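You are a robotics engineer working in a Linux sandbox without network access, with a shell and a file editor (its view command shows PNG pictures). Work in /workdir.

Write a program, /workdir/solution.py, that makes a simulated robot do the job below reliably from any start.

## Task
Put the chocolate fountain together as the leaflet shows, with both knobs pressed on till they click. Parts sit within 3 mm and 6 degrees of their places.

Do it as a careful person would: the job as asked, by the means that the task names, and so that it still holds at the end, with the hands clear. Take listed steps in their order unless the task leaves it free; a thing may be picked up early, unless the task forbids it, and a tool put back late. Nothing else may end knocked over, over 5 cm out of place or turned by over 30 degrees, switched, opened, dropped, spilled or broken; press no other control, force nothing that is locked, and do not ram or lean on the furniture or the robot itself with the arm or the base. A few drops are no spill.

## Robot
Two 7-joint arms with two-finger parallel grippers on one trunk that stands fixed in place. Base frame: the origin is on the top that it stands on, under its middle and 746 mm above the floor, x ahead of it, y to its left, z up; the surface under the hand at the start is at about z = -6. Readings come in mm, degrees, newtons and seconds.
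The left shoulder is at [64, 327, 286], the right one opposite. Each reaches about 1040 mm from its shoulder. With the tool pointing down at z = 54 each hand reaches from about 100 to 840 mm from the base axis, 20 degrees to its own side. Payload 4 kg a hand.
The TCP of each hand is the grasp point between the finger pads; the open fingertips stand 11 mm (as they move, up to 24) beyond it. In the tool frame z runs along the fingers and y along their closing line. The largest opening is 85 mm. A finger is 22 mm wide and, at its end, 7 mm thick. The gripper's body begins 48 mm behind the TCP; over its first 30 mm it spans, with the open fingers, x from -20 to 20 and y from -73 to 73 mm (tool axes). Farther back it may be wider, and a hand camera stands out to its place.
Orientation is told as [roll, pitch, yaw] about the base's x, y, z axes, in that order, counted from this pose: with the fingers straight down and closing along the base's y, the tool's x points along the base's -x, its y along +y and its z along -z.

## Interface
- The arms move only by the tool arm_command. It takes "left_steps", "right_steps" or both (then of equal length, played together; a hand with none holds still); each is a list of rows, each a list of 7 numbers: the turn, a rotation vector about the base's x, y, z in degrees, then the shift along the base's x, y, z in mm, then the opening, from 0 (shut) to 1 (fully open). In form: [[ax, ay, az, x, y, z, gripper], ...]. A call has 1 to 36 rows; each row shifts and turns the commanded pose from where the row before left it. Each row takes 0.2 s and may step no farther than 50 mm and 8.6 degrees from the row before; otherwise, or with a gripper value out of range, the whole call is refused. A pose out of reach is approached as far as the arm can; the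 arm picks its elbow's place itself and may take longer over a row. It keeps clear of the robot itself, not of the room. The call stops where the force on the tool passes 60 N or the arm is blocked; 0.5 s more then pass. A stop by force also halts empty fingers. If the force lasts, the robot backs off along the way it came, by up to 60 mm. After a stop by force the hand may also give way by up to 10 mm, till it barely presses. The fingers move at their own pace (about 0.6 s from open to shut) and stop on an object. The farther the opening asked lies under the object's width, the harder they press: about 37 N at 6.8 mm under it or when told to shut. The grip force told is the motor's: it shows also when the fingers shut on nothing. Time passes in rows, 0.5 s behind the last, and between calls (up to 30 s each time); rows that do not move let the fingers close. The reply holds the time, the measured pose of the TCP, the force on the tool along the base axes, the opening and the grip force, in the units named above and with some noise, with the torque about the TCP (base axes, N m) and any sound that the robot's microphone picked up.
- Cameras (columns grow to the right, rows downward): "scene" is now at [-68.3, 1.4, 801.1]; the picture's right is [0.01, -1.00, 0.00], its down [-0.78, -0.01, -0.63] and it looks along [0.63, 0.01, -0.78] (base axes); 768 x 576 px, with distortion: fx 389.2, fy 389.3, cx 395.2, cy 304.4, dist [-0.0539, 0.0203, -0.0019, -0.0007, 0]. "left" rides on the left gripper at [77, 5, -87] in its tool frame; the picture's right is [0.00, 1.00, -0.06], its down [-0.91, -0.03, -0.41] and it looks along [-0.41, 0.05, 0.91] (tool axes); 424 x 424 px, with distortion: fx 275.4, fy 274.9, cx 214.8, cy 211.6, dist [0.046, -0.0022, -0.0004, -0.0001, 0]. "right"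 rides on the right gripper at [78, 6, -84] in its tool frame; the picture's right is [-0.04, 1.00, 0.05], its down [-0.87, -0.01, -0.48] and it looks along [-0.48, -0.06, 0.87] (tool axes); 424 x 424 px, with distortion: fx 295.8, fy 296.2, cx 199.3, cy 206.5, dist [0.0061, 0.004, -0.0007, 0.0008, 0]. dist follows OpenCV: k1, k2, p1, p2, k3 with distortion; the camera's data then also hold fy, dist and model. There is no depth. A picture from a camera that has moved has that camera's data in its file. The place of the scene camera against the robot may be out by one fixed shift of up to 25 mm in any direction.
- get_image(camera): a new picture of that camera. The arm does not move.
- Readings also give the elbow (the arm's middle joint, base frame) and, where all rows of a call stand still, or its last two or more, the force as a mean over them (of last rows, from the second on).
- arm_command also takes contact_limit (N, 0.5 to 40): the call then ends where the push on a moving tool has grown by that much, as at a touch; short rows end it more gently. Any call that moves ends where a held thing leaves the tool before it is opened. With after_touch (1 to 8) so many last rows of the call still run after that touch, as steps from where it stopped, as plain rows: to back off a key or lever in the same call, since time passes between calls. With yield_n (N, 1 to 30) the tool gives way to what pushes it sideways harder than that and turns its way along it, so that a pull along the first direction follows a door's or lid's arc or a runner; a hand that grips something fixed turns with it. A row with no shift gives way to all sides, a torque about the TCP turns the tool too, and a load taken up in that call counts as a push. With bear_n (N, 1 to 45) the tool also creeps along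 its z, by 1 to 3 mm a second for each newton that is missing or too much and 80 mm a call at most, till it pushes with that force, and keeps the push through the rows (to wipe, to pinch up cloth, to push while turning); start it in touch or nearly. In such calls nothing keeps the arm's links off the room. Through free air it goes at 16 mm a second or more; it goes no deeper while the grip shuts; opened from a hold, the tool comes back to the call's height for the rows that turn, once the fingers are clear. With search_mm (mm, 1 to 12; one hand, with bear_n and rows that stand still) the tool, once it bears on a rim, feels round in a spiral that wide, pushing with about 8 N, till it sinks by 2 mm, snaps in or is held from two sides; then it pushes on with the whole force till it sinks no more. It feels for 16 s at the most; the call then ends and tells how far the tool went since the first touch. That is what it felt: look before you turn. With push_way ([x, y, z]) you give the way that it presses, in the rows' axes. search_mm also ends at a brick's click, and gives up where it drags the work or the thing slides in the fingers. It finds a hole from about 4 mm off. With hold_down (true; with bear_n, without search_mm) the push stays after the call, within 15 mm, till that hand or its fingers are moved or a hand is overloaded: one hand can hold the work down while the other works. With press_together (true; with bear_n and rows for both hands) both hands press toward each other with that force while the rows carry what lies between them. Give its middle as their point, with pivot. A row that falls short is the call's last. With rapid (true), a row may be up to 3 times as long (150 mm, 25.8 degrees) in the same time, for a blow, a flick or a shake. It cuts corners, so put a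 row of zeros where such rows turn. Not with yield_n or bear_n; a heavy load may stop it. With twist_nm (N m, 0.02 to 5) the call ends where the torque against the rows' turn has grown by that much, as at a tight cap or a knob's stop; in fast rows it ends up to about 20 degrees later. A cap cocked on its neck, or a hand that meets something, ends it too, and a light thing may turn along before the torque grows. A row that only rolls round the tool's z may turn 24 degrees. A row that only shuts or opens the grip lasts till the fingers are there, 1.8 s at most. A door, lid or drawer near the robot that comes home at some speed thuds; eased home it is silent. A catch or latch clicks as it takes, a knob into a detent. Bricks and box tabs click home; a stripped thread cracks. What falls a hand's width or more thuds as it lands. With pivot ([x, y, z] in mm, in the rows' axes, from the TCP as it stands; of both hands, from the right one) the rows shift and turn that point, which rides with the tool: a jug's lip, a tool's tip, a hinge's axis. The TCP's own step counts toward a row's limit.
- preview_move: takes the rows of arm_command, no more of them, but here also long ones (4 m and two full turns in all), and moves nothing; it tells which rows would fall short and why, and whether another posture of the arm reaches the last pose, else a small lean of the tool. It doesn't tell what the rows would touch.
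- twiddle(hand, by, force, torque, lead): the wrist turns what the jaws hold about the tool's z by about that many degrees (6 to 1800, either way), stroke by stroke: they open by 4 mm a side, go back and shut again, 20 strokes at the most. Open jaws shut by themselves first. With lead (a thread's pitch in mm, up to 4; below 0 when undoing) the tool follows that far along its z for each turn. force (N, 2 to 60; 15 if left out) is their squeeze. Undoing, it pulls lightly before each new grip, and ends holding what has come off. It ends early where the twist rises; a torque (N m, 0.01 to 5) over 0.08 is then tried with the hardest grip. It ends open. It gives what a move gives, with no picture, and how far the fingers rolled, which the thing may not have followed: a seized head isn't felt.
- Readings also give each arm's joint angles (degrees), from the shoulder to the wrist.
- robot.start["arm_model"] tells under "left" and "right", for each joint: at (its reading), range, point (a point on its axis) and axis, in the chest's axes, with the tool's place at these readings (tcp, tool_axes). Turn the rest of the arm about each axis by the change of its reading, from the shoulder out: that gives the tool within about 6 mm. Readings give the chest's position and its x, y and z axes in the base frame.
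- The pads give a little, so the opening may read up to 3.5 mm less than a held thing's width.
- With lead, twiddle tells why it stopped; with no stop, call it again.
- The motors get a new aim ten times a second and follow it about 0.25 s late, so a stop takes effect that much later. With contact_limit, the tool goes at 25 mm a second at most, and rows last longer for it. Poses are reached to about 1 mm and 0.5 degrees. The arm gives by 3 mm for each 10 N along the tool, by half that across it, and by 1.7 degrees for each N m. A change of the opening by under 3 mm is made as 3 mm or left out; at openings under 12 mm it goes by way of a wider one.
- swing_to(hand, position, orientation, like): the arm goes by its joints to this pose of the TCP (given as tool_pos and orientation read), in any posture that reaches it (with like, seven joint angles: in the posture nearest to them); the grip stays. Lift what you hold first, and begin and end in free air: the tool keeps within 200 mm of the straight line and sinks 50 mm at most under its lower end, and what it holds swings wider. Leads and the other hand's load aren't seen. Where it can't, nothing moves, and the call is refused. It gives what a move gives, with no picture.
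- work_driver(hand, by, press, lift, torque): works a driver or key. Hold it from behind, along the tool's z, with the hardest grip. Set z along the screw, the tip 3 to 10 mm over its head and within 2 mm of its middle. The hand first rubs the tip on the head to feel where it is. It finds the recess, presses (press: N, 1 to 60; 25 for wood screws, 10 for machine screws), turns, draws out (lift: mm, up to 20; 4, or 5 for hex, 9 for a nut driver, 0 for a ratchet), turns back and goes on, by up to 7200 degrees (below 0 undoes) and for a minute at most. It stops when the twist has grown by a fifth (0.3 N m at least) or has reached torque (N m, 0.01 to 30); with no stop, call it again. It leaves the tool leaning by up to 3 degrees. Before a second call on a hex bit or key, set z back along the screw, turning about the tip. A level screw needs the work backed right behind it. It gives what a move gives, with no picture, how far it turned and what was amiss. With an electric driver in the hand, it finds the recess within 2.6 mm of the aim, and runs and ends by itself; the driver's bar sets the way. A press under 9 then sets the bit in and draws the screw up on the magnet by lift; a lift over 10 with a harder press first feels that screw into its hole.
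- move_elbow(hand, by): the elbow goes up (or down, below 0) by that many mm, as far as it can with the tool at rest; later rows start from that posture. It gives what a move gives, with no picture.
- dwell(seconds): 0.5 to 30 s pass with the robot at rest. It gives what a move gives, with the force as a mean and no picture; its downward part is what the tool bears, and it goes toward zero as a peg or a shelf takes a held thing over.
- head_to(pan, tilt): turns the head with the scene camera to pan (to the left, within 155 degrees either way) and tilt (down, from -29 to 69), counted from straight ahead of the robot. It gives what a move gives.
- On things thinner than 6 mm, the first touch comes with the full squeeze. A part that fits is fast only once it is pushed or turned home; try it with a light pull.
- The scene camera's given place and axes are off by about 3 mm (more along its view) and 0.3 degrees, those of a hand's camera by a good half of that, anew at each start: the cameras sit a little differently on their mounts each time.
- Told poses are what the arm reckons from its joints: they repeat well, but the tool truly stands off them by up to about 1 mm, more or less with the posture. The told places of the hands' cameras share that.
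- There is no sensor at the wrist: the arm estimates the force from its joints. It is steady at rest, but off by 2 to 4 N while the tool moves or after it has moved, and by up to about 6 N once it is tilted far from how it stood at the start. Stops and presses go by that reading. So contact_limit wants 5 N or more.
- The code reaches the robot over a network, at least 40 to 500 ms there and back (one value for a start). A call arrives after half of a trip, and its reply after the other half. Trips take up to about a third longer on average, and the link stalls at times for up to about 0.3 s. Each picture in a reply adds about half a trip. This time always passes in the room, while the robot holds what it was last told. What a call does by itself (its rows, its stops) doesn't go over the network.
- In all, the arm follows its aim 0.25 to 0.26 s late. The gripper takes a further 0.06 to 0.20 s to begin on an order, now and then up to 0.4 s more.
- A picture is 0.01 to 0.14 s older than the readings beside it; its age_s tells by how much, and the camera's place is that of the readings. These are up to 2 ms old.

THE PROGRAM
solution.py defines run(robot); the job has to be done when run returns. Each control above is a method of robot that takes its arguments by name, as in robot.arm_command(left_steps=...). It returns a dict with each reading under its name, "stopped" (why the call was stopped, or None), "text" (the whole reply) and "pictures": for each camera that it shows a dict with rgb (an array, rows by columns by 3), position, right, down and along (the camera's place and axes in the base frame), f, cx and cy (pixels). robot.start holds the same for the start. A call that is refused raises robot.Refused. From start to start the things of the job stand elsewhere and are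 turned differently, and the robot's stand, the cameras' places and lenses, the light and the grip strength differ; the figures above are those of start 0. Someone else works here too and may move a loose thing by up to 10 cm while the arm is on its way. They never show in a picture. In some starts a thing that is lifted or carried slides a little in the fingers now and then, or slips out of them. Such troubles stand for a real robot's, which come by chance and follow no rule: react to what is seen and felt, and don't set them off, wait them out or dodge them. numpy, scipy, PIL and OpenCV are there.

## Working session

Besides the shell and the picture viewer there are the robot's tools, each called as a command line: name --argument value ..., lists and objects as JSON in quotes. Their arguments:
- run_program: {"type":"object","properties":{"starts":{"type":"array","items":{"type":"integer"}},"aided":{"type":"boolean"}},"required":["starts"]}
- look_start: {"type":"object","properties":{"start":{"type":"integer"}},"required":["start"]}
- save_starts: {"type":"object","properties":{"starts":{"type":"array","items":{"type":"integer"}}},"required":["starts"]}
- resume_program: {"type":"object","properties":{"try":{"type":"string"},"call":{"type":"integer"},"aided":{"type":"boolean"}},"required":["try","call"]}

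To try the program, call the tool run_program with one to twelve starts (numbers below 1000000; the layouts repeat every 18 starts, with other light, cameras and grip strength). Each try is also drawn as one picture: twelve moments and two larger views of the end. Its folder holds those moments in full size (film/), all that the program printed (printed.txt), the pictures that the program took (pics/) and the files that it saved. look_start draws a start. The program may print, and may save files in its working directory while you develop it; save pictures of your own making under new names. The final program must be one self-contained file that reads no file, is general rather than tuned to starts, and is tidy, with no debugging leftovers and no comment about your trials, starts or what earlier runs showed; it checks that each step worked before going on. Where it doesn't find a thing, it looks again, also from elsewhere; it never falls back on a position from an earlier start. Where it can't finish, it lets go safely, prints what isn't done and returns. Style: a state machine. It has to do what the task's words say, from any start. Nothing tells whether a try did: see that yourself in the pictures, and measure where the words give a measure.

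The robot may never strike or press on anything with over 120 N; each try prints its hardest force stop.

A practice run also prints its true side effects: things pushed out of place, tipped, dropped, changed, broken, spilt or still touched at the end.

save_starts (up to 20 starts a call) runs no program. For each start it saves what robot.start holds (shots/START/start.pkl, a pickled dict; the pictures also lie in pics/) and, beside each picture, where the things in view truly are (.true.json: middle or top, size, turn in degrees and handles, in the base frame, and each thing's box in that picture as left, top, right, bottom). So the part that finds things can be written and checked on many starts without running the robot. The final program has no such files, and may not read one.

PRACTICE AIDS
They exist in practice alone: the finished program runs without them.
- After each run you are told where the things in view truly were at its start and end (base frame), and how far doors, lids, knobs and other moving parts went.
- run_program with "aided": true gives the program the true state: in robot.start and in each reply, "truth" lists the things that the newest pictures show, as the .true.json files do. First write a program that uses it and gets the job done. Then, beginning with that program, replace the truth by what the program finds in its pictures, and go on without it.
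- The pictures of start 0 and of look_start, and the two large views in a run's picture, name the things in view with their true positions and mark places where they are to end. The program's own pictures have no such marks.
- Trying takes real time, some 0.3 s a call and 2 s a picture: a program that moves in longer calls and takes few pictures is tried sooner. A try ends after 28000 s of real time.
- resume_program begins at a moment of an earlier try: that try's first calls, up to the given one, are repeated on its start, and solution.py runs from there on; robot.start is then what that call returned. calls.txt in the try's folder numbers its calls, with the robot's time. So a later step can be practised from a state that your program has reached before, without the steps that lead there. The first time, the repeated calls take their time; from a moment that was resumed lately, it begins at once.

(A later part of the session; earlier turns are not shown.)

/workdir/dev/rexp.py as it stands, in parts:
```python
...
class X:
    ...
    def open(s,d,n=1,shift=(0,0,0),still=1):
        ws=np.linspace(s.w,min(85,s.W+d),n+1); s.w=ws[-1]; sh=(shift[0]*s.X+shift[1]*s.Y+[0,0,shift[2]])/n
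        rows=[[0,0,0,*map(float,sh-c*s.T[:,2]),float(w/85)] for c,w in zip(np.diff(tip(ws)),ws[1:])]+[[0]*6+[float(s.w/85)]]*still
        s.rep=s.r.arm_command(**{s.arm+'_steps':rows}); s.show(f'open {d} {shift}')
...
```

resume_program --try "042_start141" --call 78 --aided true

```text
start 141: the program ran to its end; ended at 203 s after 9 calls; force stops 0; side effects: fountain base is still touched; picture: runs/047_start141/film.png
truly, at the start (base frame, mm): seal ring middle [688.0, 214.0, 12.0]; auger middle [505.0, 228.0, 87.0], turned -25.0 degrees; tower tube middle [818.0, 275.0, 15.0], turned 90.0 degrees; large fountain tier middle [520.0, -251.0, 27.0], turned -106.0 degrees; tower tube middle [600.0, 216.0, 39.0], turned 6.0 degrees; medium fountain tier middle [663.0, -403.0, 27.0], turned 31.0 degrees; tower tube middle [612.0, 296.0, 39.0], turned 162.0 degrees; small fountain tier middle [686.0, -278.0, 27.0], turned -138.0 degrees; fountain crown middle [415.0, -282.0, 22.0], turned -127.0 degrees; heat knob middle [497.0, 349.0, 17.0], turned -162.0 degrees; motor knob middle [692.0, -133.0, 17.0], turned 1.0 degrees; chocolate fountain leaflet middle [319.0, 8.0, 120.0], turned 84.0 degrees; chocolate fountain base middle [564.0, -11.0, 54.0], turned 83.0 degrees; fountain work board middle [580.0, -40.0, 10.0], turned 83.0 degrees
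truly, at the end (base frame, mm): seal ring middle [561.0, -47.0, 72.0]; auger middle [505.0, 228.0, 87.0], turned -25.0 degrees; tower tube middle [818.0, 275.0, 15.0], turned 90.0 degrees; large fountain tier middle [520.0, -251.0, 27.0], turned -106.0 degrees; tower tube middle [600.0, 216.0, 39.0], turned 6.0 degrees; tower tube middle [612.0, 296.0, 39.0], turned 162.0 degrees; small fountain tier middle [686.0, -278.0, 27.0], turned -138.0 degrees; fountain crown middle [415.0, -282.0, 22.0], turned -127.0 degrees; heat knob middle [497.0, 349.0, 17.0], turned -162.0 degrees; motor knob middle [692.0, -133.0, 17.0], turned 1.0 degrees; chocolate fountain base middle [564.0, -11.0, 54.0], turned 83.0 degrees; fountain work board middle [580.0, -40.0, 10.0], turned 83.0 degrees; chocolate fountain leaflet middle [319.0, 8.0, 120.0], turned 84.0 degrees
start w-3.2 tool 0.1,-0.3 tipz 3.1 [0.3 0.1 3.8] top 7 [20. 11.][ 15. -16.][-17. -13.][-11.  17.] 
open 2 (0, 0, 0) w+2.0 tool 0.2,-0.4 tipz 2.6 [0.3 0.1 3.8] top 7 [ 18. -11.][ -5. -22.][-19.   7.][ 9. 21.] 
open 2 (0, 0, -3) w+2.4 tool -0.3,-0.3 tipz 1.6 [0.3 0.1 3.8] top 8 [20.  4.][  2. -24.][-20.  -0.][ 2. 24.] 
open 9 (0, 0, 0) w+9.1 tool -0.2,0.1 tipz 1.4 [0.3 0.1 3.8] top 7 [ 18. -11.][  2. -27.][-18.   7.][ 2. 27.] 
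open 18 (0, 0, 0) w+18.3 tool -0.1,-1.0 tipz 0.1 [0.2 1.1 3.8] top 7 [21.  5.][  2. -22.][-22.  -1.][-6. 21.] 
open 39 (0, 0, 0) w+39.4 tool -0.3,-0.4 tipz 0.1 [0.2 1.1 3.8] top 7 [21.  5.][  2. -22.][-22.  -1.][-6. 21.]
```

```bash
cd /workdir && cat dev/rexp.py > solution.py && cat >> solution.py <<'E'
def off(x):
    for t in x.rep.get('truth') or []:
        if 'ring' in t['name']:
            c=np.array(t['centre'])-x.axis; return '(%.1f,%.1f)'%(c@x.X,c@x.Y)
def run(robot):
    x=X(robot,[559.83,-47.36,8.59],0.993); x.show=lambda t:None; x.open(40,1,still=3)
    z=0
    for dz,d,n in ((0,-3,1),(0,0,1),(-1.5,-3,1),(-1.5,0,1),(2,-3,1),(2,0,1),(0,-3,6)):
        x.open(40,2,(0,0,dz-z)); z=dz; out=[]
        for _ in range(8):
            x.open(d,6,still=2); x.open(40,n,still=3); out.append(off(x))
        print(dz,d,n,*out)
E
```

```text
(no output)
```

resume_program --try "042_start141" --call 78 --aided true

```text
start 141: the program ran to its end; ended at 416 s after 120 calls; force stops 0; side effects: none; picture: runs/048_start141/film.png
truly, at the start (base frame, mm): seal ring middle [688.0, 214.0, 12.0]; auger middle [505.0, 228.0, 87.0], turned -25.0 degrees; tower tube middle [818.0, 275.0, 15.0], turned 90.0 degrees; large fountain tier middle [520.0, -251.0, 27.0], turned -106.0 degrees; tower tube middle [600.0, 216.0, 39.0], turned 6.0 degrees; medium fountain tier middle [663.0, -403.0, 27.0], turned 31.0 degrees; tower tube middle [612.0, 296.0, 39.0], turned 162.0 degrees; small fountain tier middle [686.0, -278.0, 27.0], turned -138.0 degrees; fountain crown middle [415.0, -282.0, 22.0], turned -127.0 degrees; heat knob middle [497.0, 349.0, 17.0], turned -162.0 degrees; motor knob middle [692.0, -133.0, 17.0], turned 1.0 degrees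; chocolate fountain leaflet middle [319.0, 8.0, 120.0], turned 84.0 degrees; chocolate fountain base middle [564.0, -11.0, 54.0], turned 83.0 degrees; fountain work board middle [580.0, -40.0, 10.0], turned 83.0 degrees
truly, at the end (base frame, mm): seal ring middle [559.0, -47.0, 72.0]; auger middle [505.0, 228.0, 87.0], turned -25.0 degrees; tower tube middle [818.0, 275.0, 15.0], turned 90.0 degrees; large fountain tier middle [520.0, -251.0, 27.0], turned -106.0 degrees; tower tube middle [600.0, 216.0, 39.0], turned 6.0 degrees; tower tube middle [612.0, 296.0, 39.0], turned 162.0 degrees; small fountain tier middle [686.0, -278.0, 27.0], turned -138.0 degrees; fountain crown middle [415.0, -282.0, 22.0], turned -127.0 degrees; heat knob middle [497.0, 349.0, 17.0], turned -162.0 degrees; motor knob middle [692.0, -133.0, 17.0], turned 1.0 degrees; chocolate fountain base middle [564.0, -11.0, 54.0], turned 83.0 degrees; fountain work board middle [580.0, -40.0, 10.0], turned 83.0 degrees; chocolate fountain leaflet middle [319.0, 8.0, 120.0], turned 84.0 degrees
start w-3.2 tool 0.1,-0.3 tipz 3.1 [0.3 0.1 3.8] top 7 [20. 11.][ 15. -16.][-17. -13.][-11.  17.] 
0 -3 1 (-0.7,-0.1) (-0.7,-0.1) (-0.7,-0.1) (-0.3,-2.0) (-0.7,-0.1) (0.7,-1.9) (0.3,0.1) (-0.7,-0.1)
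0 0 1 (-0.7,-0.1) (-0.7,-0.1) (0.3,0.1) (0.3,0.1) (0.3,0.1) (0.3,0.1) (0.3,0.1) (0.3,0.1)
-1.5 -3 1 (0.3,0.1) (0.3,0.1) (1.3,0.3) (1.5,-0.7) (1.5,-0.7) (1.5,-0.7) (1.3,0.3) (1.5,-0.7)
-1.5 0 1 (1.5,-0.7) (1.5,-0.7) (1.5,-0.7) (1.5,-0.7) (1.5,-0.7) (1.5,-0.7) (1.5,-0.7) (1.5,-0.7)
2 -3 1 (-0.3,-2.0) (-0.7,-0.1) (0.5,-0.9) (-0.3,-2.0) (-0.7,-0.1) (1.5,-0.7) (0.3,0.1) (-0.7,-0.1)
2 0 1 (-0.7,-0.1) (-0.7,-0.1) (-0.7,-0.1) (-0.7,-0.1) (-0.7,-0.1) (-0.7,-0.1) (-0.7,-0.1) (-0.7,-0.1)
0 -3 6 (-0.7,-0.1) (-0.5,-1.0) (0.5,-0.9) (0.5,-0.9) (0.5,-0.9) (0.5,-0.9) (0.5,-0.9) (0.5,-0.9)
```

```bash
cd /workdir && bash dev/clean.sh && wc -l src/*.py && cat src/h_job.py
```

```text
unused local outline {'eye'}
2109 lines; triple blanks 0
    21 src/a_head.py
   259 src/b_geom.py
   138 src/c_model.py
   174 src/d_view.py
   106 src/e_find.py
   382 src/e_zbench.py
   297 src/f_arm.py
   223 src/g_plan.py
   523 src/h_job.py
  2123 total
# ------------------------------------------------------------------- the job

PATIENCE = 10
NUDGES = [np.zeros(3), np.zeros(3), *(1.4 * heading(a) for a in (0, 180, 90, 270))]
PRESSES = (14, 19, 24, 29, 34, 39, 45, 45)


class Job:
    """The state machine: each state is a method that returns the next one."""

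    def __init__(self, robot):
        self.link = Link(robot)
        self.arms = [Arm(self.link, name) for name in ("left", "right")]
        self.bench = Bench()
        self.rng = np.random.default_rng(0)
        self.todo = list(STEPS)
        self.arm, self.watchers = self.arms[0], []
        self.part = self.plan = self.target = self.place = None
        self.unseen = [Body(Block((200, -900, -50), (1200, 900, 290)), Pose())]
        self.scene_view = self.last_seen = self.trouble = None
        self.shift, self.grip_width, self.snags = np.zeros(3), 0.0, []
        self.setbacks = self.searches = self.carries = self.blocks = 0

    def run(self):
        state = self.overview
        while state:
            try:
                state = state()
            except (Setback, ValueError) as setback:
                self.trouble, self.setbacks = setback, self.setbacks + 1
                state = [self.recover, self.let_go, self.report][np.clip(self.setbacks - PATIENCE - 3, 0, 2)]

    # --- helpers

    @property
    def step(self):
        return self.todo[0]

    @property
    def seat(self):
        _, seat, rims, top = self.step
        top, *rims = (np.array([top, *rims]) - seat[2]) * self.bench.scale
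        return Target(Pose(self.bench.at(seat)), top + HOVER, rims)

    @property
    def clicked(self):
        return bool(self.link.sounds) and self.link.sounds[-1] != "pop"

    @property
    def width(self):
        return self.plan.pick.width

    def lift(self, part):
        """How far a part must go straight up to be free."""
        offset = part.pose.p - self.seat.pose.p
        return max(LIFT, self.seat.rise - offset[2]) if norm(offset[:2]) < 25 else LIFT

    def other(self, arm):
        return self.arms[arm is self.arms[0]]

    def obstacles(self, arm):
        other = self.other(arm)
        known = self.bench.things() + self.bench.ground() if self.bench.fountain else []
        return [MAST, *other.bodies(other.joints), *self.unseen, *known]

    def scene(self, arm, part):
        """What the hand must keep away from at a part, and what its fingers may come close to."""
        bench, other = self.bench, self.other(arm)
        loose = [body for body in bench.loose() if body is not part]
        return ([MAST, *other.bodies(other.rest), *self.snags, *bench.leaflet, *loose],
                bench.ground() + bench.base() + bench.tower())

    def targets(self, part, direct=True):
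        """Where a part may go: its seat, else a free spot on the board, to be taken anew there.

        If it cannot be stood up there, it is laid on its side or aslant so that it tips upright, else upside down.
        """
        bench, shape = self.bench, part.shape
        if direct:
            yield self.seat
        spots = bench.on_board(grid((-60, 101), (-340, 361), 20))
        room = gaps(as_balls(spots + 20 * UP, shape.radius + 15)[:, None], bench.things(part) + self.snags)
        spots = spots[peaks((room + self.rng.uniform(0, 15, len(room))) * (room > 0), spots, 4, 80)]
        for tilt, step in ((0, 360), (-90 if shape.can_lie else 55, 45), (180, 360)):
            for axes, middles in zip(*bench.resting(shape, spots, [tilt], step)):
                yield from (Target(centred(shape, middle, axes).pose, LIFT, []) for middle in middles)

    def plan_for(self, parts, direct):
        """The best way to take one of some like parts to the first target that can be had; None if there is none."""
        holds = [Hold(arm, part, self.lift(part), self.scene(arm, part), *grip)
                 for arm in self.arms for part in parts for grip in grip_poses(part, self.bench.scale)]
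        return next(filter(None, (plan_move(holds, target) for target in self.targets(parts[0], direct))), None)

    def travel(self, arm, goal):
        """Takes an arm to a posture; if it is hemmed in, it first edges out."""
        obstacles = self.obstacles(arm)
        if not arm.travel(goal, obstacles):
            steps = [np.r_[0, 0, 0, shift] for shift in arm.way_out(obstacles)]
            log("edge out", len(steps))
            if not steps or arm.rows(steps, contact_limit=10)["stopped"] or not arm.travel(goal, obstacles):
                raise Setback(f"there is no clear way for the {arm.name} arm")

    def park(self, arm):
        """Takes an arm to its rest; if there is no way, the other one first."""
        if not arm.resting and not arm.travel(arm.rest, self.obstacles(arm)):
            self.travel(self.other(arm), self.other(arm).rest)
            self.travel(arm, arm.rest)

    def picture(self, name):
        picture = self.link.call("get_image", camera=name)["pictures"][name]
        blockers = [body for arm in self.arms
                    for body in (arm.hand_bodies(arm.pose) if arm.name == name else arm.bodies(arm.joints))]
        return View(picture, name, self.bench.mounts, blockers)

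    def aim_camera(self, arm, points, earlier, distances, tilts, extra=()):
        """Brings the arm's camera to where it adds most to earlier views of the points; tells whether it could."""
        obstacles, hiders = [*self.obstacles(arm), *extra], [*self.bench.things(), *extra]
        free = (posture for posture in vantages(arm, points, earlier, distances, tilts, hiders, self.rng)
                if gaps(arm.balls(posture[None]), obstacles)[0] > 18)
        return any(arm.travel(posture, obstacles, ROOMS[:1]) for posture in itertools.islice(free, 4))

    def look_at(self, arm, points, views, distances):
        """A list with one new view of the points by the arm's camera; empty if the arm can get none."""
        self.arm = arm
        earlier = [(view.shows(points, self.bench.things()), unit(view.camera.p - points)) for view in views]
        return [self.picture(arm.name)] if self.aim_camera(arm, points, earlier, distances, (-15, 65)) else []

    def comb(self, arms, looks, distances, points, places):
        """Has each of the arms take some looks at the points, and seeks the lost parts at the places."""
        bench, seat = self.bench, self.seat
        tallest = max([70, *(part.shape.height for part in bench.lost())])
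        self.unseen = [Body(Block((*TABLE[0], -50), (*TABLE[1], tallest)), bench.board)]
        feet = [MAST, *(arm.bodies(arm.rest)[0] for arm in self.arms)]
        points, places = (spots[gaps(as_balls(spots * [1, 1, 0])[:, None], feet) > 10] for spots in (points, places))
        points[:, 2] = bench.floor(points) + 15
        views = []
        for arm in arms:
            self.park(self.other(arm))
            if norm((points - seat.pose.p)[:, :2]).min() < 40:
                for _ in range(2):
                    views += self.look_at(arm, np.array(circle(seat.pose.p + 20 * UP, 35)), views, (220, 280))
            for _ in range(looks):
                views += self.look_at(arm, points, views, distances)
            self.park(arm)
        bench.follow_base(views, [])
        bench.take_stock([self.picture("scene"), *views], places, self.seat, self.step.kind)
        self.unseen = []

    def look_at_fountain(self, part):
        """Views by the working and the watching hand, each laid on the fountain so that its camera's errors cancel."""
        views = [self.picture(arm.name) for arm in (self.arm, *self.watchers)]
        if self.bench.follow_base(views, [part]):
            raise Setback("the fountain's base has been moved")
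        views[0].shift = self.shift
        for view, spread in zip(views, [(0.5, 0.5, 0.3), (1.5, 1.5, 1)]):
            self.bench.register(view, self.seat.pose.p, [part], spread)
        self.shift = views[0].shift
        log("shifts", *[view.shift for view in views], angle_between(views[0].camera.p - part.middle, views[-1].camera.p - part.middle), quiet=True)
        return views

    def look_at_part(self):
        """Measures the chosen part anew from where the hand is; gives the pose in which to grip it."""
        part, pick = self.part, self.plan.pick
        self.bench.relocate(part, [self.picture(self.arm.name)])
        if not part.pose:
            raise Setback(f"the {part.kind} is not where it was")
        if angle_between(part.pose.axis, pick.pose.axis) > 25:
            raise Setback(f"the {part.kind} lies another way round")
        return Pose(part.pose.p, turn_onto(pick.pose.axis, part.pose.axis) @ pick.pose.R) @ self.plan.grip

    def tool_over_target(self, height):
        """The tool's pose that holds the part squarely at a height over its target."""
        held, target = self.arm.held.pose, self.target.pose
        foot = target.p - self.shift + NUDGES[self.blocks] + UP * height
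        return Pose(foot, turn_onto(held.axis, target.axis) @ held.R) @ self.arm.load.pose.inverse()

    def height_over_target(self):
        return (self.arm.held.pose.p + self.shift - self.target.pose.p)[2]

    def engaged(self):
        """Whether the part is so far down that it may be let go."""
        return self.height_over_target() < min(self.target.rims, default=30) - 3.5

    # --- states

    def overview(self):
        """Clears the head camera's view, and finds the fountain's base and the leaflet roughly."""
        bench = self.bench
        for arm in self.arms:
            if arm.pose.p[2] < 365:
                arm.glide(arm.pose.moved(UP * (370 - arm.pose.p[2])))
        for arm in self.arms:
            self.park(arm)
        bench.mounts["scene"] = Pose()
        for pan, tilt in np.roll([(0, 52), (-15, 48), (15, 48), (0, 40)], -self.setbacks, axis=0).tolist():
            self.link.call("head_to", pan=pan, tilt=tilt)
            view = self.picture("scene")
            found = find_fountain([view], grid((300, 850), (-350, 350), 5, 8), range(-90, 90, 3))
            leaflet = found and find_leaflet(view, found[0], found[0].p[2] - 14)
            if leaflet:
                bench.fountain, bench.board, bench.scale = found[0], *found
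                bench.leaflet, self.scene_view = leaflet, view
                self.unseen = [Body(Block((-220, -500, -50), (270, 520, 170)), bench.fountain)]
                return self.survey
        raise Setback("the fountain's base and its leaflet are not in sight")

    def survey(self):
        """Looks at the base and the board with both hands, measures them, and finds the parts."""
        bench, scene = self.bench, self.scene_view
        base = bench.at([*circle((0, 0, 90), 95)[::3], *DISCS, (0, 0, 92)]) + UP
        board = bench.at(grid((-200, 250), (-440, 470), 40, 15))
        close, wide = [], []
        for arm in self.arms:
            own = []
            for distances in ((300, 340), (230, 280), (230, 280)):
                own += self.look_at(arm, base, own, distances)
            close += own
            half = board[arm.side * bench.fountain.local(board)[:, 1] > -40]
            for _ in range(4):
                wide += self.look_at(arm, half, close + wide, (310, 420))
            self.park(arm)
        rough, yaw = bench.fountain, round(bearing(bench.fountain.R[:, 0]))
        places = np.concatenate([grid((-40, 40), (-40, 40), 3, z) + rough.p * [1, 1, 0] for z in (-8, 0, 8, 16, 24)])
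        found = find_fountain(close[::2], places, range(yaw - 8, yaw + 9))
        if not found:
            raise Setback("the hands' cameras do not show the fountain's base")
        bench.fountain, bench.board, bench.scale = found[0], *found
        bench.mounts["scene"] = Pose((bench.fountain.p - rough.p) @ scene.told.R)
        views = [scene, *close, *wide]
        bench.calibrate(views, (9, 6, 4.5, 3, 2.25, 1.5))
        bench.leaflet = find_leaflet(scene, bench.fountain, bench.at(BOARD[0])[2]) or bench.leaflet
        bench.learn_tints(views)
        bench.parts = [Part(kind, shape) for kind, shape in part_shapes(bench.scale).items()
                       for step in STEPS if step.kind == kind]
        bench.take_stock(views, bench.at(grid((-240, 280), (-500, 520), 3.5)))
        bench.calibrate(views, (2.25, 1.5, 1.5))
        self.unseen, self.searches = [], 1
        return self.inspect

    def choose(self):
        """Counts a step as done once its part sits; else picks hand and grip for the part, or for one in its way."""
        if not self.todo:
            return self.finish
        if self.clicked and "knob" in self.step.kind:
            return self.advance
        bench = self.bench
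        ready = [part for part in bench.loose() if part.kind == self.step.kind]
        for part in ready:
            if sits(part, self.seat):
                self.part = part
                return self.press if "knob" in part.kind else self.advance
        if self.setbacks >= PATIENCE:
            return self.finish
        if bench.lost() and self.searches < (2 if ready else 5):
            return self.search
        if not ready:
            self.trouble = f"the {self.step.kind} is nowhere to be seen, or cannot be taken"
            return self.finish
        for parts in (ready, *([part] for part in bench.neighbours(ready[0]))):
            self.plan = self.plan_for(parts, parts is ready)
            if self.plan:
                self.arm, self.part, self.last_seen = self.plan.arm, self.plan.part, self.plan.part.middle
                return self.reach
        self.snags, self.last_seen, ready[0].pose = [], ready[0].middle, None
        raise Setback(f"there is no way to take the {self.step.kind}")

    def search(self):
        """Looks again for the lost parts: first where one was last, then all over the table."""
        self.searches += 1
        if self.searches == 1 and self.last_seen is not None:
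            points, places = (self.last_seen + grid((-150, 151), (-150, 151), step) for step in (25, 3))
            self.comb([self.arm], 3, (280, 380), points, places)
        else:
            points, places = (self.bench.on_board(grid(*zip(*TABLE), step)) for step in (45, 3.5))
            self.comb(self.arms, 6, (280, 380), points, places)
        return self.inspect

    def inspect(self):
        """Takes a closer look wherever a lost part seems to be."""
        for spot in self.bench.hunches():
            if self.bench.lost():
                log("hunch", spot)
                points, places = (spot + grid((-36, 37), (-36, 37), step) for step in (18, 3))
                self.comb([self.arms[int(spot[1] < 0)]], 3, (230, 340), points, places)
        return self.choose

    def reach(self):
        """Brings the open hand before the part."""
        self.park(self.other(self.arm))
        self.travel(self.arm, self.plan.pick.postures[0])
        return self.grasp

    def grasp(self):
        """Closes in on the part, looking at it on the way, grips it and lifts it."""
        arm, part, width = self.arm, self.part, self.width
        tool = self.look_at_part()
        arm.set_opening(width + SLACK)
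        for distance in (35, 0):
            if not arm.glide(tool.moved(-distance * tool.axis), 20, touch=7):
                self.snags += [Body(pad, arm.pose.moved(3 * tool.axis)) for pad in finger_blocks(arm.width)[:2]]
                part.pose = None
                raise Setback(f"the hand met something on its way to the {part.kind}")
            tool = self.look_at_part()
        if part.kind == "seal ring":
            arm.glide(tool.moved(-(1 + 0.5 * min(self.setbacks, 3)) * part.pose.axis), 10)
            arm.set_opening(width - RING_SQUEEZE, 8)
            arm.least_width = 0.0
        else:
            arm.glide(tool, 10)
            arm.set_opening(width - SQUEEZE)
            arm.least_width = width - 0.8 * SQUEEZE
        log("grasp", width, arm.width, arm.reading("finger_force"))
        lifted, pose, part.pose = tool.moved(UP * self.lift(part)), part.pose, None
        if not arm.least_width < arm.width < width + 3:
            raise Setback(f"the fingers have not closed on the {part.kind}")
        arm.load = Body(part.shape, (tool if part.kind == "seal ring" else arm.pose).inverse() @ pose)
        self.searches, self.carries, self.snags, self.grip_width = 0, 0, [], arm.width
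        self.link.sounds.clear()
        arm.glide(lifted, 25, touch=15)
        return self.carry

    def carry(self):
        """Takes the part over its seat, or over a free spot if it cannot be seated with this grip."""
        arm, part = self.arm, self.part
        self.park(self.other(arm))
        self.carries, self.blocks, self.shift, self.watchers = self.carries + 1, 0, np.zeros(3), []
        hopeful = self.carries <= 3 and self.setbacks < PATIENCE and arm.width > self.grip_width - 2
        for self.target in self.targets(part, hopeful and part.kind == self.step.kind):
            self.place = nearest_passage(arm, passages(arm, self.target.pose, arm.load.pose.inverse(),
                                                       upward(self.target.rise), backward, self.width,
                                                       self.scene(arm, part)))
            if self.place:
                log("carry", self.target.pose.p, self.place.cost)
                self.travel(arm, self.place.postures[0])
                return self.watch if self.target.rims else self.align
        raise Setback(f"there is no way to set the {part.kind} down")

    def watch(self):
        """Brings the idle hand to where it sees the held part and its target from another side."""
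        arm, idle, shape, (pose, rise, _) = self.arm, self.other(self.arm), self.part.shape, self.target
        skin = shape.skin(12)
        points = np.concatenate([arm.held.pose(skin), pose(skin)])
        work = [body for joints in self.place.postures[[0, 2, 3]] for body in arm.bodies(joints)]
        self.unseen = [Body(shape.filled, pose.moved(UP * height)) for height in np.linspace(0, rise, 5)]
        own = [(True, unit((arm.pose @ arm.camera).p - arm.held.middle))] * 2
        if any(self.aim_camera(idle, points, own, distances, (15, 88), work) for distances in ((220, 290), (290, 400))):
            self.watchers = [idle]
        self.unseen = []
        return self.align

    def align(self):
        """Measures how the part sits in the fingers, and where it is against the fountain."""
        arm, kind = self.arm, self.part.kind
        views = self.look_at_fountain(arm.held)
        tool = arm.pose.moved(self.shift)
        expected = Body(self.part.shape, tool @ arm.load.pose)
        if kind == "seal ring":
            seen = self.bench.locate_held_ring(views[0], expected, tool, arm.width)
            if not seen:
                arm.load = None
        else:
            seen = abs(arm.width - self.grip_width) < 2 and self.bench.locate_held(kind, views, expected, tool)
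        if seen:
            arm.load.pose = tool.inverse() @ seen.pose
        elif self.target.rims or not arm.load:
            raise Setback(f"the {kind} does not show between the pads")
        return self.lower

    def lower(self):
        """Lowers the part to just above the next rim, or gently past it, or onto its seat."""
        arm, height, ring = self.arm, self.height_over_target(), self.part.kind == "seal ring"
        rim = max((rim for rim in self.target.rims if rim < height + 1), default=None)
        if rim is None:
            stages, then = [(3, 12), (1.5 if ring else -8, 4)], self.release
        elif height > rim + 9:
            stages, then = [(rim + 5, 25)], self.align
        elif ring and arm.opening < self.width - RING_SQUEEZE / 2:
            stages, then = [(rim + 1, 8)], self.ease
        else:
            stages, then = [(rim - 4, 5)], self.lower
        for goal, speed in [(height, 15), *stages]:
            if not arm.glide(self.tool_over_target(goal), speed, touch=6) or self.height_over_target() > goal + 2.9:
                log("touch", self.height_over_target(), goal, arm.reading("contact_force"))
                return self.release if self.engaged() else self.feel if "knob" in self.part.kind else self.retry
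        return then

    def feel(self):
        """Feels with the knob's hole for the shaft that it has come down on."""
        self.arm.hold(5, bear_n=8, search_mm=2.5, push_way=[0, 0, -1])
        self.arm.aim = self.arm.pose
        log("feel", self.height_over_target())
        return self.release if self.engaged() else self.retry

    def ease(self):
        """Lets the ring spring back far enough to pass over the boss."""
        self.arm.set_opening(self.width - RING_SQUEEZE / 2 + 0.5)
        return self.lower

    def retry(self):
        """Lifts a part that has caught on something, to aim it anew; a twisted ring is at last left in the bowl."""
        if self.blocks + 1 == len(NUDGES):
            if self.part.kind == "seal ring":
                return self.release
            raise Setback(f"the {self.part.kind} does not go down")
        self.blocks += 1
        self.arm.glide(self.arm.aim.moved(7 * UP), 15)
        return self.align

    def release(self):
        """Opens the fingers, with the ring's at an even height, and draws the hand back."""
        arm, part = self.arm, self.part
        log("release", self.height_over_target(), arm.reading("contact_force"))
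        part.pose, self.last_seen, arm.load = arm.held.pose, arm.held.middle, None
        if part.kind == "seal ring":
            widths = np.linspace(arm.opening, OPEN, 7)
            arm.rows([np.r_[0, 0, 0, -change * arm.aim.axis] for change in np.diff(tip_reach(widths))], widths[1:])
        else:
            arm.set_opening(self.width + SLACK, 1 if self.target.rims else 9)
        arm.glide(arm.aim.moved(backward(arm.aim)), 50)
        arm.set_opening(OPEN)
        if not self.target.rims:
            raise Setback(f"the {part.kind} had to be set aside")
        return self.verify

    def verify(self):
        """Sees whether the part has come to rest on its seat."""
        part = self.part
        released, part.pose = Body(part.shape, part.pose), None
        self.bench.locate_over(part, self.look_at_fountain(released), self.seat)
        if not (part.pose and sits(part, self.seat)):
            part.pose = None
            raise Setback(f"the {part.kind} does not sit in its place")
        return self.choose

    def press(self):
        """Presses the knob with the shut fingertips, harder and harder till it clicks."""
        knob = self.part
        tips = Pose(UP * (knob.shape.height + tip_reach(0)), tool_axes(0, 0))
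        for arm in (self.arm, self.other(self.arm)):
            ways = passages(arm, self.seat.pose, tips, backward, backward, 0, self.scene(arm, knob))
            way = nearest_passage(arm, ways)
            if way:
                break
        else:
            raise Setback(f"there is no way to press the {knob.kind}")
        self.arm, (above, _, touching, _) = arm, way.path
        self.park(self.other(arm))
        arm.set_opening(0)
        self.travel(arm, way.postures[0])
        if arm.glide(touching.moved(5 * UP), 25, touch=7) and not arm.glide(touching.moved(-5 * UP), 5, touch=6):
            for force in PRESSES:
                if not self.clicked:
                    arm.hold(7, bear_n=force)
                    log("press", force, arm.pose.p - touching.p, arm.reading("contact_force"))
        arm.glide(above, 50)
        arm.glide(Pose(arm.aim.p + above.p - arm.pose.p, above.R), 50)
        arm.set_opening(OPEN)
        if not self.clicked:
            knob.pose = None
            raise Setback(f"the {knob.kind} has not clicked")
        return self.advance

    def advance(self):
        """Goes on to the leaflet's next step."""
        self.part.pose, self.part.seated = self.part.pose or self.seat.pose, True
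        self.todo.pop(0)
        self.link.sounds.clear()
        self.setbacks, self.searches, self.last_seen = 0, 0, None
        for arm in self.arms:
            arm.shunned.clear()
        return self.choose

    def recover(self):
        """Gets the hand clear after a setback, and goes on from what is known."""
        arm = self.arm
        for either in self.arms:
            either.shunned.append(either.goal)
        if self.bench.parts:
            self.unseen = []
        if arm.load:
            arm.hold(1)
            if norm((arm.held.pose.p - self.seat.pose.p)[:2]) < 25:
                rise = self.seat.rise - (arm.held.pose.p - self.seat.pose.p)[2]
                if rise > 2 and not arm.glide(arm.aim.moved(rise * UP), 25, touch=15):
                    return self.release
            return self.carry
        if arm.loss is not None:
            self.last_seen, arm.loss = arm.loss, None
        if self.plan and arm.opening < self.width:
            arm.set_opening(self.width + SLACK)
        hand = hand_balls(round(OPEN))
        poses = [arm.aim.moved(shift) for shift in (0, backward(arm.aim))]
        here, back = gaps(np.array([np.c_[pose(hand[:, :3]), hand[:, 3]] for pose in poses]), self.obstacles(arm))
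        if back > min(here, 10):
            arm.glide(poses[1], 25, touch=15)
        arm.set_opening(OPEN)
        return self.choose if self.bench.parts else self.overview if self.setbacks < 4 else self.finish

    def let_go(self):
        """Gives up: sets what the hand still holds down right where it is."""
        arm = self.arm
        if arm.load:
            arm.load = None
            arm.glide(arm.aim.moved(UP * (self.bench.on_board(BOARD[0])[2] - arm.aim.p[2])), 20, touch=7)
            arm.set_opening(self.width + SLACK, 9)
            arm.glide(arm.aim.moved(backward(arm.aim)), 25, touch=15)
        return self.finish

    def finish(self):
        """Takes both hands away from the work."""
        for arm in self.arms:
            self.park(arm)
        return self.report

    def report(self):
        if self.todo:
            print(f"Not done: {', '.join(step.kind for step in self.todo)} ({self.trouble}).")
        else:
            print("The fountain is put together, and both knobs have clicked.")


def run(robot):
    Job(robot).run()
```

```bash
cd /workdir && cat src/a_head.py && cat dev/rexp.py dev/rx.sh dev/ringonly.py dev/ring.py dev/clean.sh
```

```text
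"""Puts the chocolate fountain together, step by step as its leaflet shows.

The job is a state machine (class Job). After overview and survey, each step of the leaflet runs

    choose -> reach -> grasp -> carry -> watch -> align <-> lower -> release -> verify -> (press) -> advance

A check that fails raises a Setback, which leads by recover back to choose, and to search and inspect for a part that
is lost. Too many setbacks in one step lead to let_go. The job ends with finish and report.

Lengths are in mm, angles in degrees and forces in N, all in the robot's base frame.
"""
import collections
import functools
import itertools
import re

import cv2
import numpy as np
from scipy.spatial import ConvexHull
from scipy.spatial.transform import Rotation

import numpy as np
from scipy.spatial.transform import Rotation
np.set_printoptions(precision=1,suppress=True,linewidth=200)
def tip(w): return np.sqrt(57.5**2-(w/2-5.5)**2)-33
class X:
    def __init__(s,robot,axis,scale,arm='left'):
        s.r=robot; s.rep=robot.start; s.axis=np.array(axis); s.s=scale; s.arm=arm; s.W=46*scale; s.w=s.W-4
        s.T=Rotation.from_euler('xyz',s.rep[arm+'_orientation'],degrees=True).as_matrix()@np.diag([-1,1,-1]); s.Y=s.T[:,1]; s.X=np.cross(s.Y,[0,0,-1]); s.show('start')
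    def show(s,tag):
        r=s.rep; q=np.array(r[s.arm+'_tool_pos'])-s.axis; w=r[s.arm+'_gripper_width']; o=''
        for t in r.get('truth') or []:
            if 'ring' in t['name']:
                f=lambda c:np.array([(c-s.axis)@s.X,(c-s.axis)@s.Y,c[2]-s.axis[2]-60*s.s]); o=f"{f(np.array(t['centre']))} top {t['top_z']-s.axis[2]-60*s.s:.0f} "+''.join(str(f(np.array(c))[:2].round()) for c in t['corners'])
        print(tag,f"w{w-s.W:+.1f} tool {q@s.X:.1f},{q@s.Y:.1f} tipz {q[2]-60*s.s-tip(w):.1f}",o,r.get('stopped') or '')
    def open(s,d,n=1,shift=(0,0,0),still=1):
        ws=np.linspace(s.w,min(85,s.W+d),n+1); s.w=ws[-1]; sh=(shift[0]*s.X+shift[1]*s.Y+[0,0,shift[2]])/n
        rows=[[0,0,0,*map(float,sh-c*s.T[:,2]),float(w/85)] for c,w in zip(np.diff(tip(ws)),ws[1:])]+[[0]*6+[float(s.w/85)]]*still
        s.rep=s.r.arm_command(**{s.arm+'_steps':rows}); s.show(f'open {d} {shift}')
    def pic(s):
        for c in('left','right'): s.r.get_image(camera=c)
cd /workdir; cat dev/rexp.py > solution.py; printf 'def run(robot):\n    x=X(robot,%s)\n    %s\n' "$1" "$2" >> solution.py

_adv=Job.advance
def _a(self):
    _adv(self); return self.report
Job.advance=_a
import pickle,glob,numpy as np,sys
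for d in sorted(glob.glob('/workdir/runs/'+sys.argv[1])):
    st,R=pickle.load(open(d+'/rec.pkl','rb')); SS=pickle.load(open(d+'/snap.pkl','rb')); S=SS[max(SS)]; p,Rm=S['fountain']; s=S['scale']
    last=None; out=[]; cen=[]; ser=[]
    for i,(k,a,r) in enumerate(R):
        if isinstance(r,dict):
            Z=SS[min([n for n in SS if n>i] or [max(SS)])]
            for t in r.get('truth') or []:
                o=np.array(t['centre'])-p
                if np.hypot(*o[:2])<5 and t['name']!='seal ring' and Z['state']=='grasp': cen.append(o[:2])
                if t['name']=='seal ring' and np.hypot(*o[:2])<8 and o[2]<68*s:
                    if last is None or np.linalg.norm(o[:2]-last)>1.1: ser.append((i+1,11-Z['todo'],Z['state'][0],o[:2])); last=o[:2]
                    end=o[:2]
    c=np.mean(cen,axis=0) if cen else np.zeros(2)
    print(d[-2:],c.round(1),' '.join(f"| {i} s{n}{z} {(o-c).round(1)}" for i,n,z,o in ser),'END',np.hypot(*(end-c)).round(1))
cd /workdir; cat src/*.py | grep -v '^\s*log(' > solution.py
python3 - <<'PY'
import ast,re,collections
s=open('solution.py').read(); t=ast.parse(s)
words=collections.Counter(re.findall(r'[A-Za-z_]\w*',s))
for n in ast.walk(t):
    if isinstance(n,(ast.FunctionDef,ast.ClassDef)) and words[n.name]<2 and not n.name.startswith('__'): print('unused def',n.name)
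    if isinstance(n,ast.Attribute) and isinstance(n.ctx,ast.Store) and not any(isinstance(m,ast.Attribute) and m.attr==n.attr and isinstance(m.ctx,ast.Load) for m in ast.walk(t)): print('unused attr',n.attr)
    if isinstance(n,ast.FunctionDef):
        st={m.id for m in ast.walk(n) if isinstance(m,ast.Name) and isinstance(m.ctx,ast.Store)}|{a.arg for a in n.args.args}
        ld={m.id for m in ast.walk(n) if isinstance(m,ast.Name) and isinstance(m.ctx,ast.Load)}
        if st-ld-{'_','self'}: print('unused local',n.name,st-ld-{'_','self'})
for n in t.body:
    if isinstance(n,ast.Assign):
        for m in ast.walk(n.targets[0]):
            if isinstance(m,ast.Name) and words[m.id]<2: print('unused const',m.id)
    if isinstance(n,(ast.Import,ast.ImportFrom)):
        for a in n.names:
            if words[a.asname or a.name]<2: print('unused import',a.name)
L=s.split('\n')
for i,l in enumerate(L,1):
    if len(l)>120: print(i,len(l),l.strip())
    if re.search(r'\blog\(|truth|debug|open\(|pickle|start \d',l) and 'np.log' not in l: print('??',i,l)
print(len(L),'lines; triple blanks',s.count('\n\n\n\n'))
PY
```

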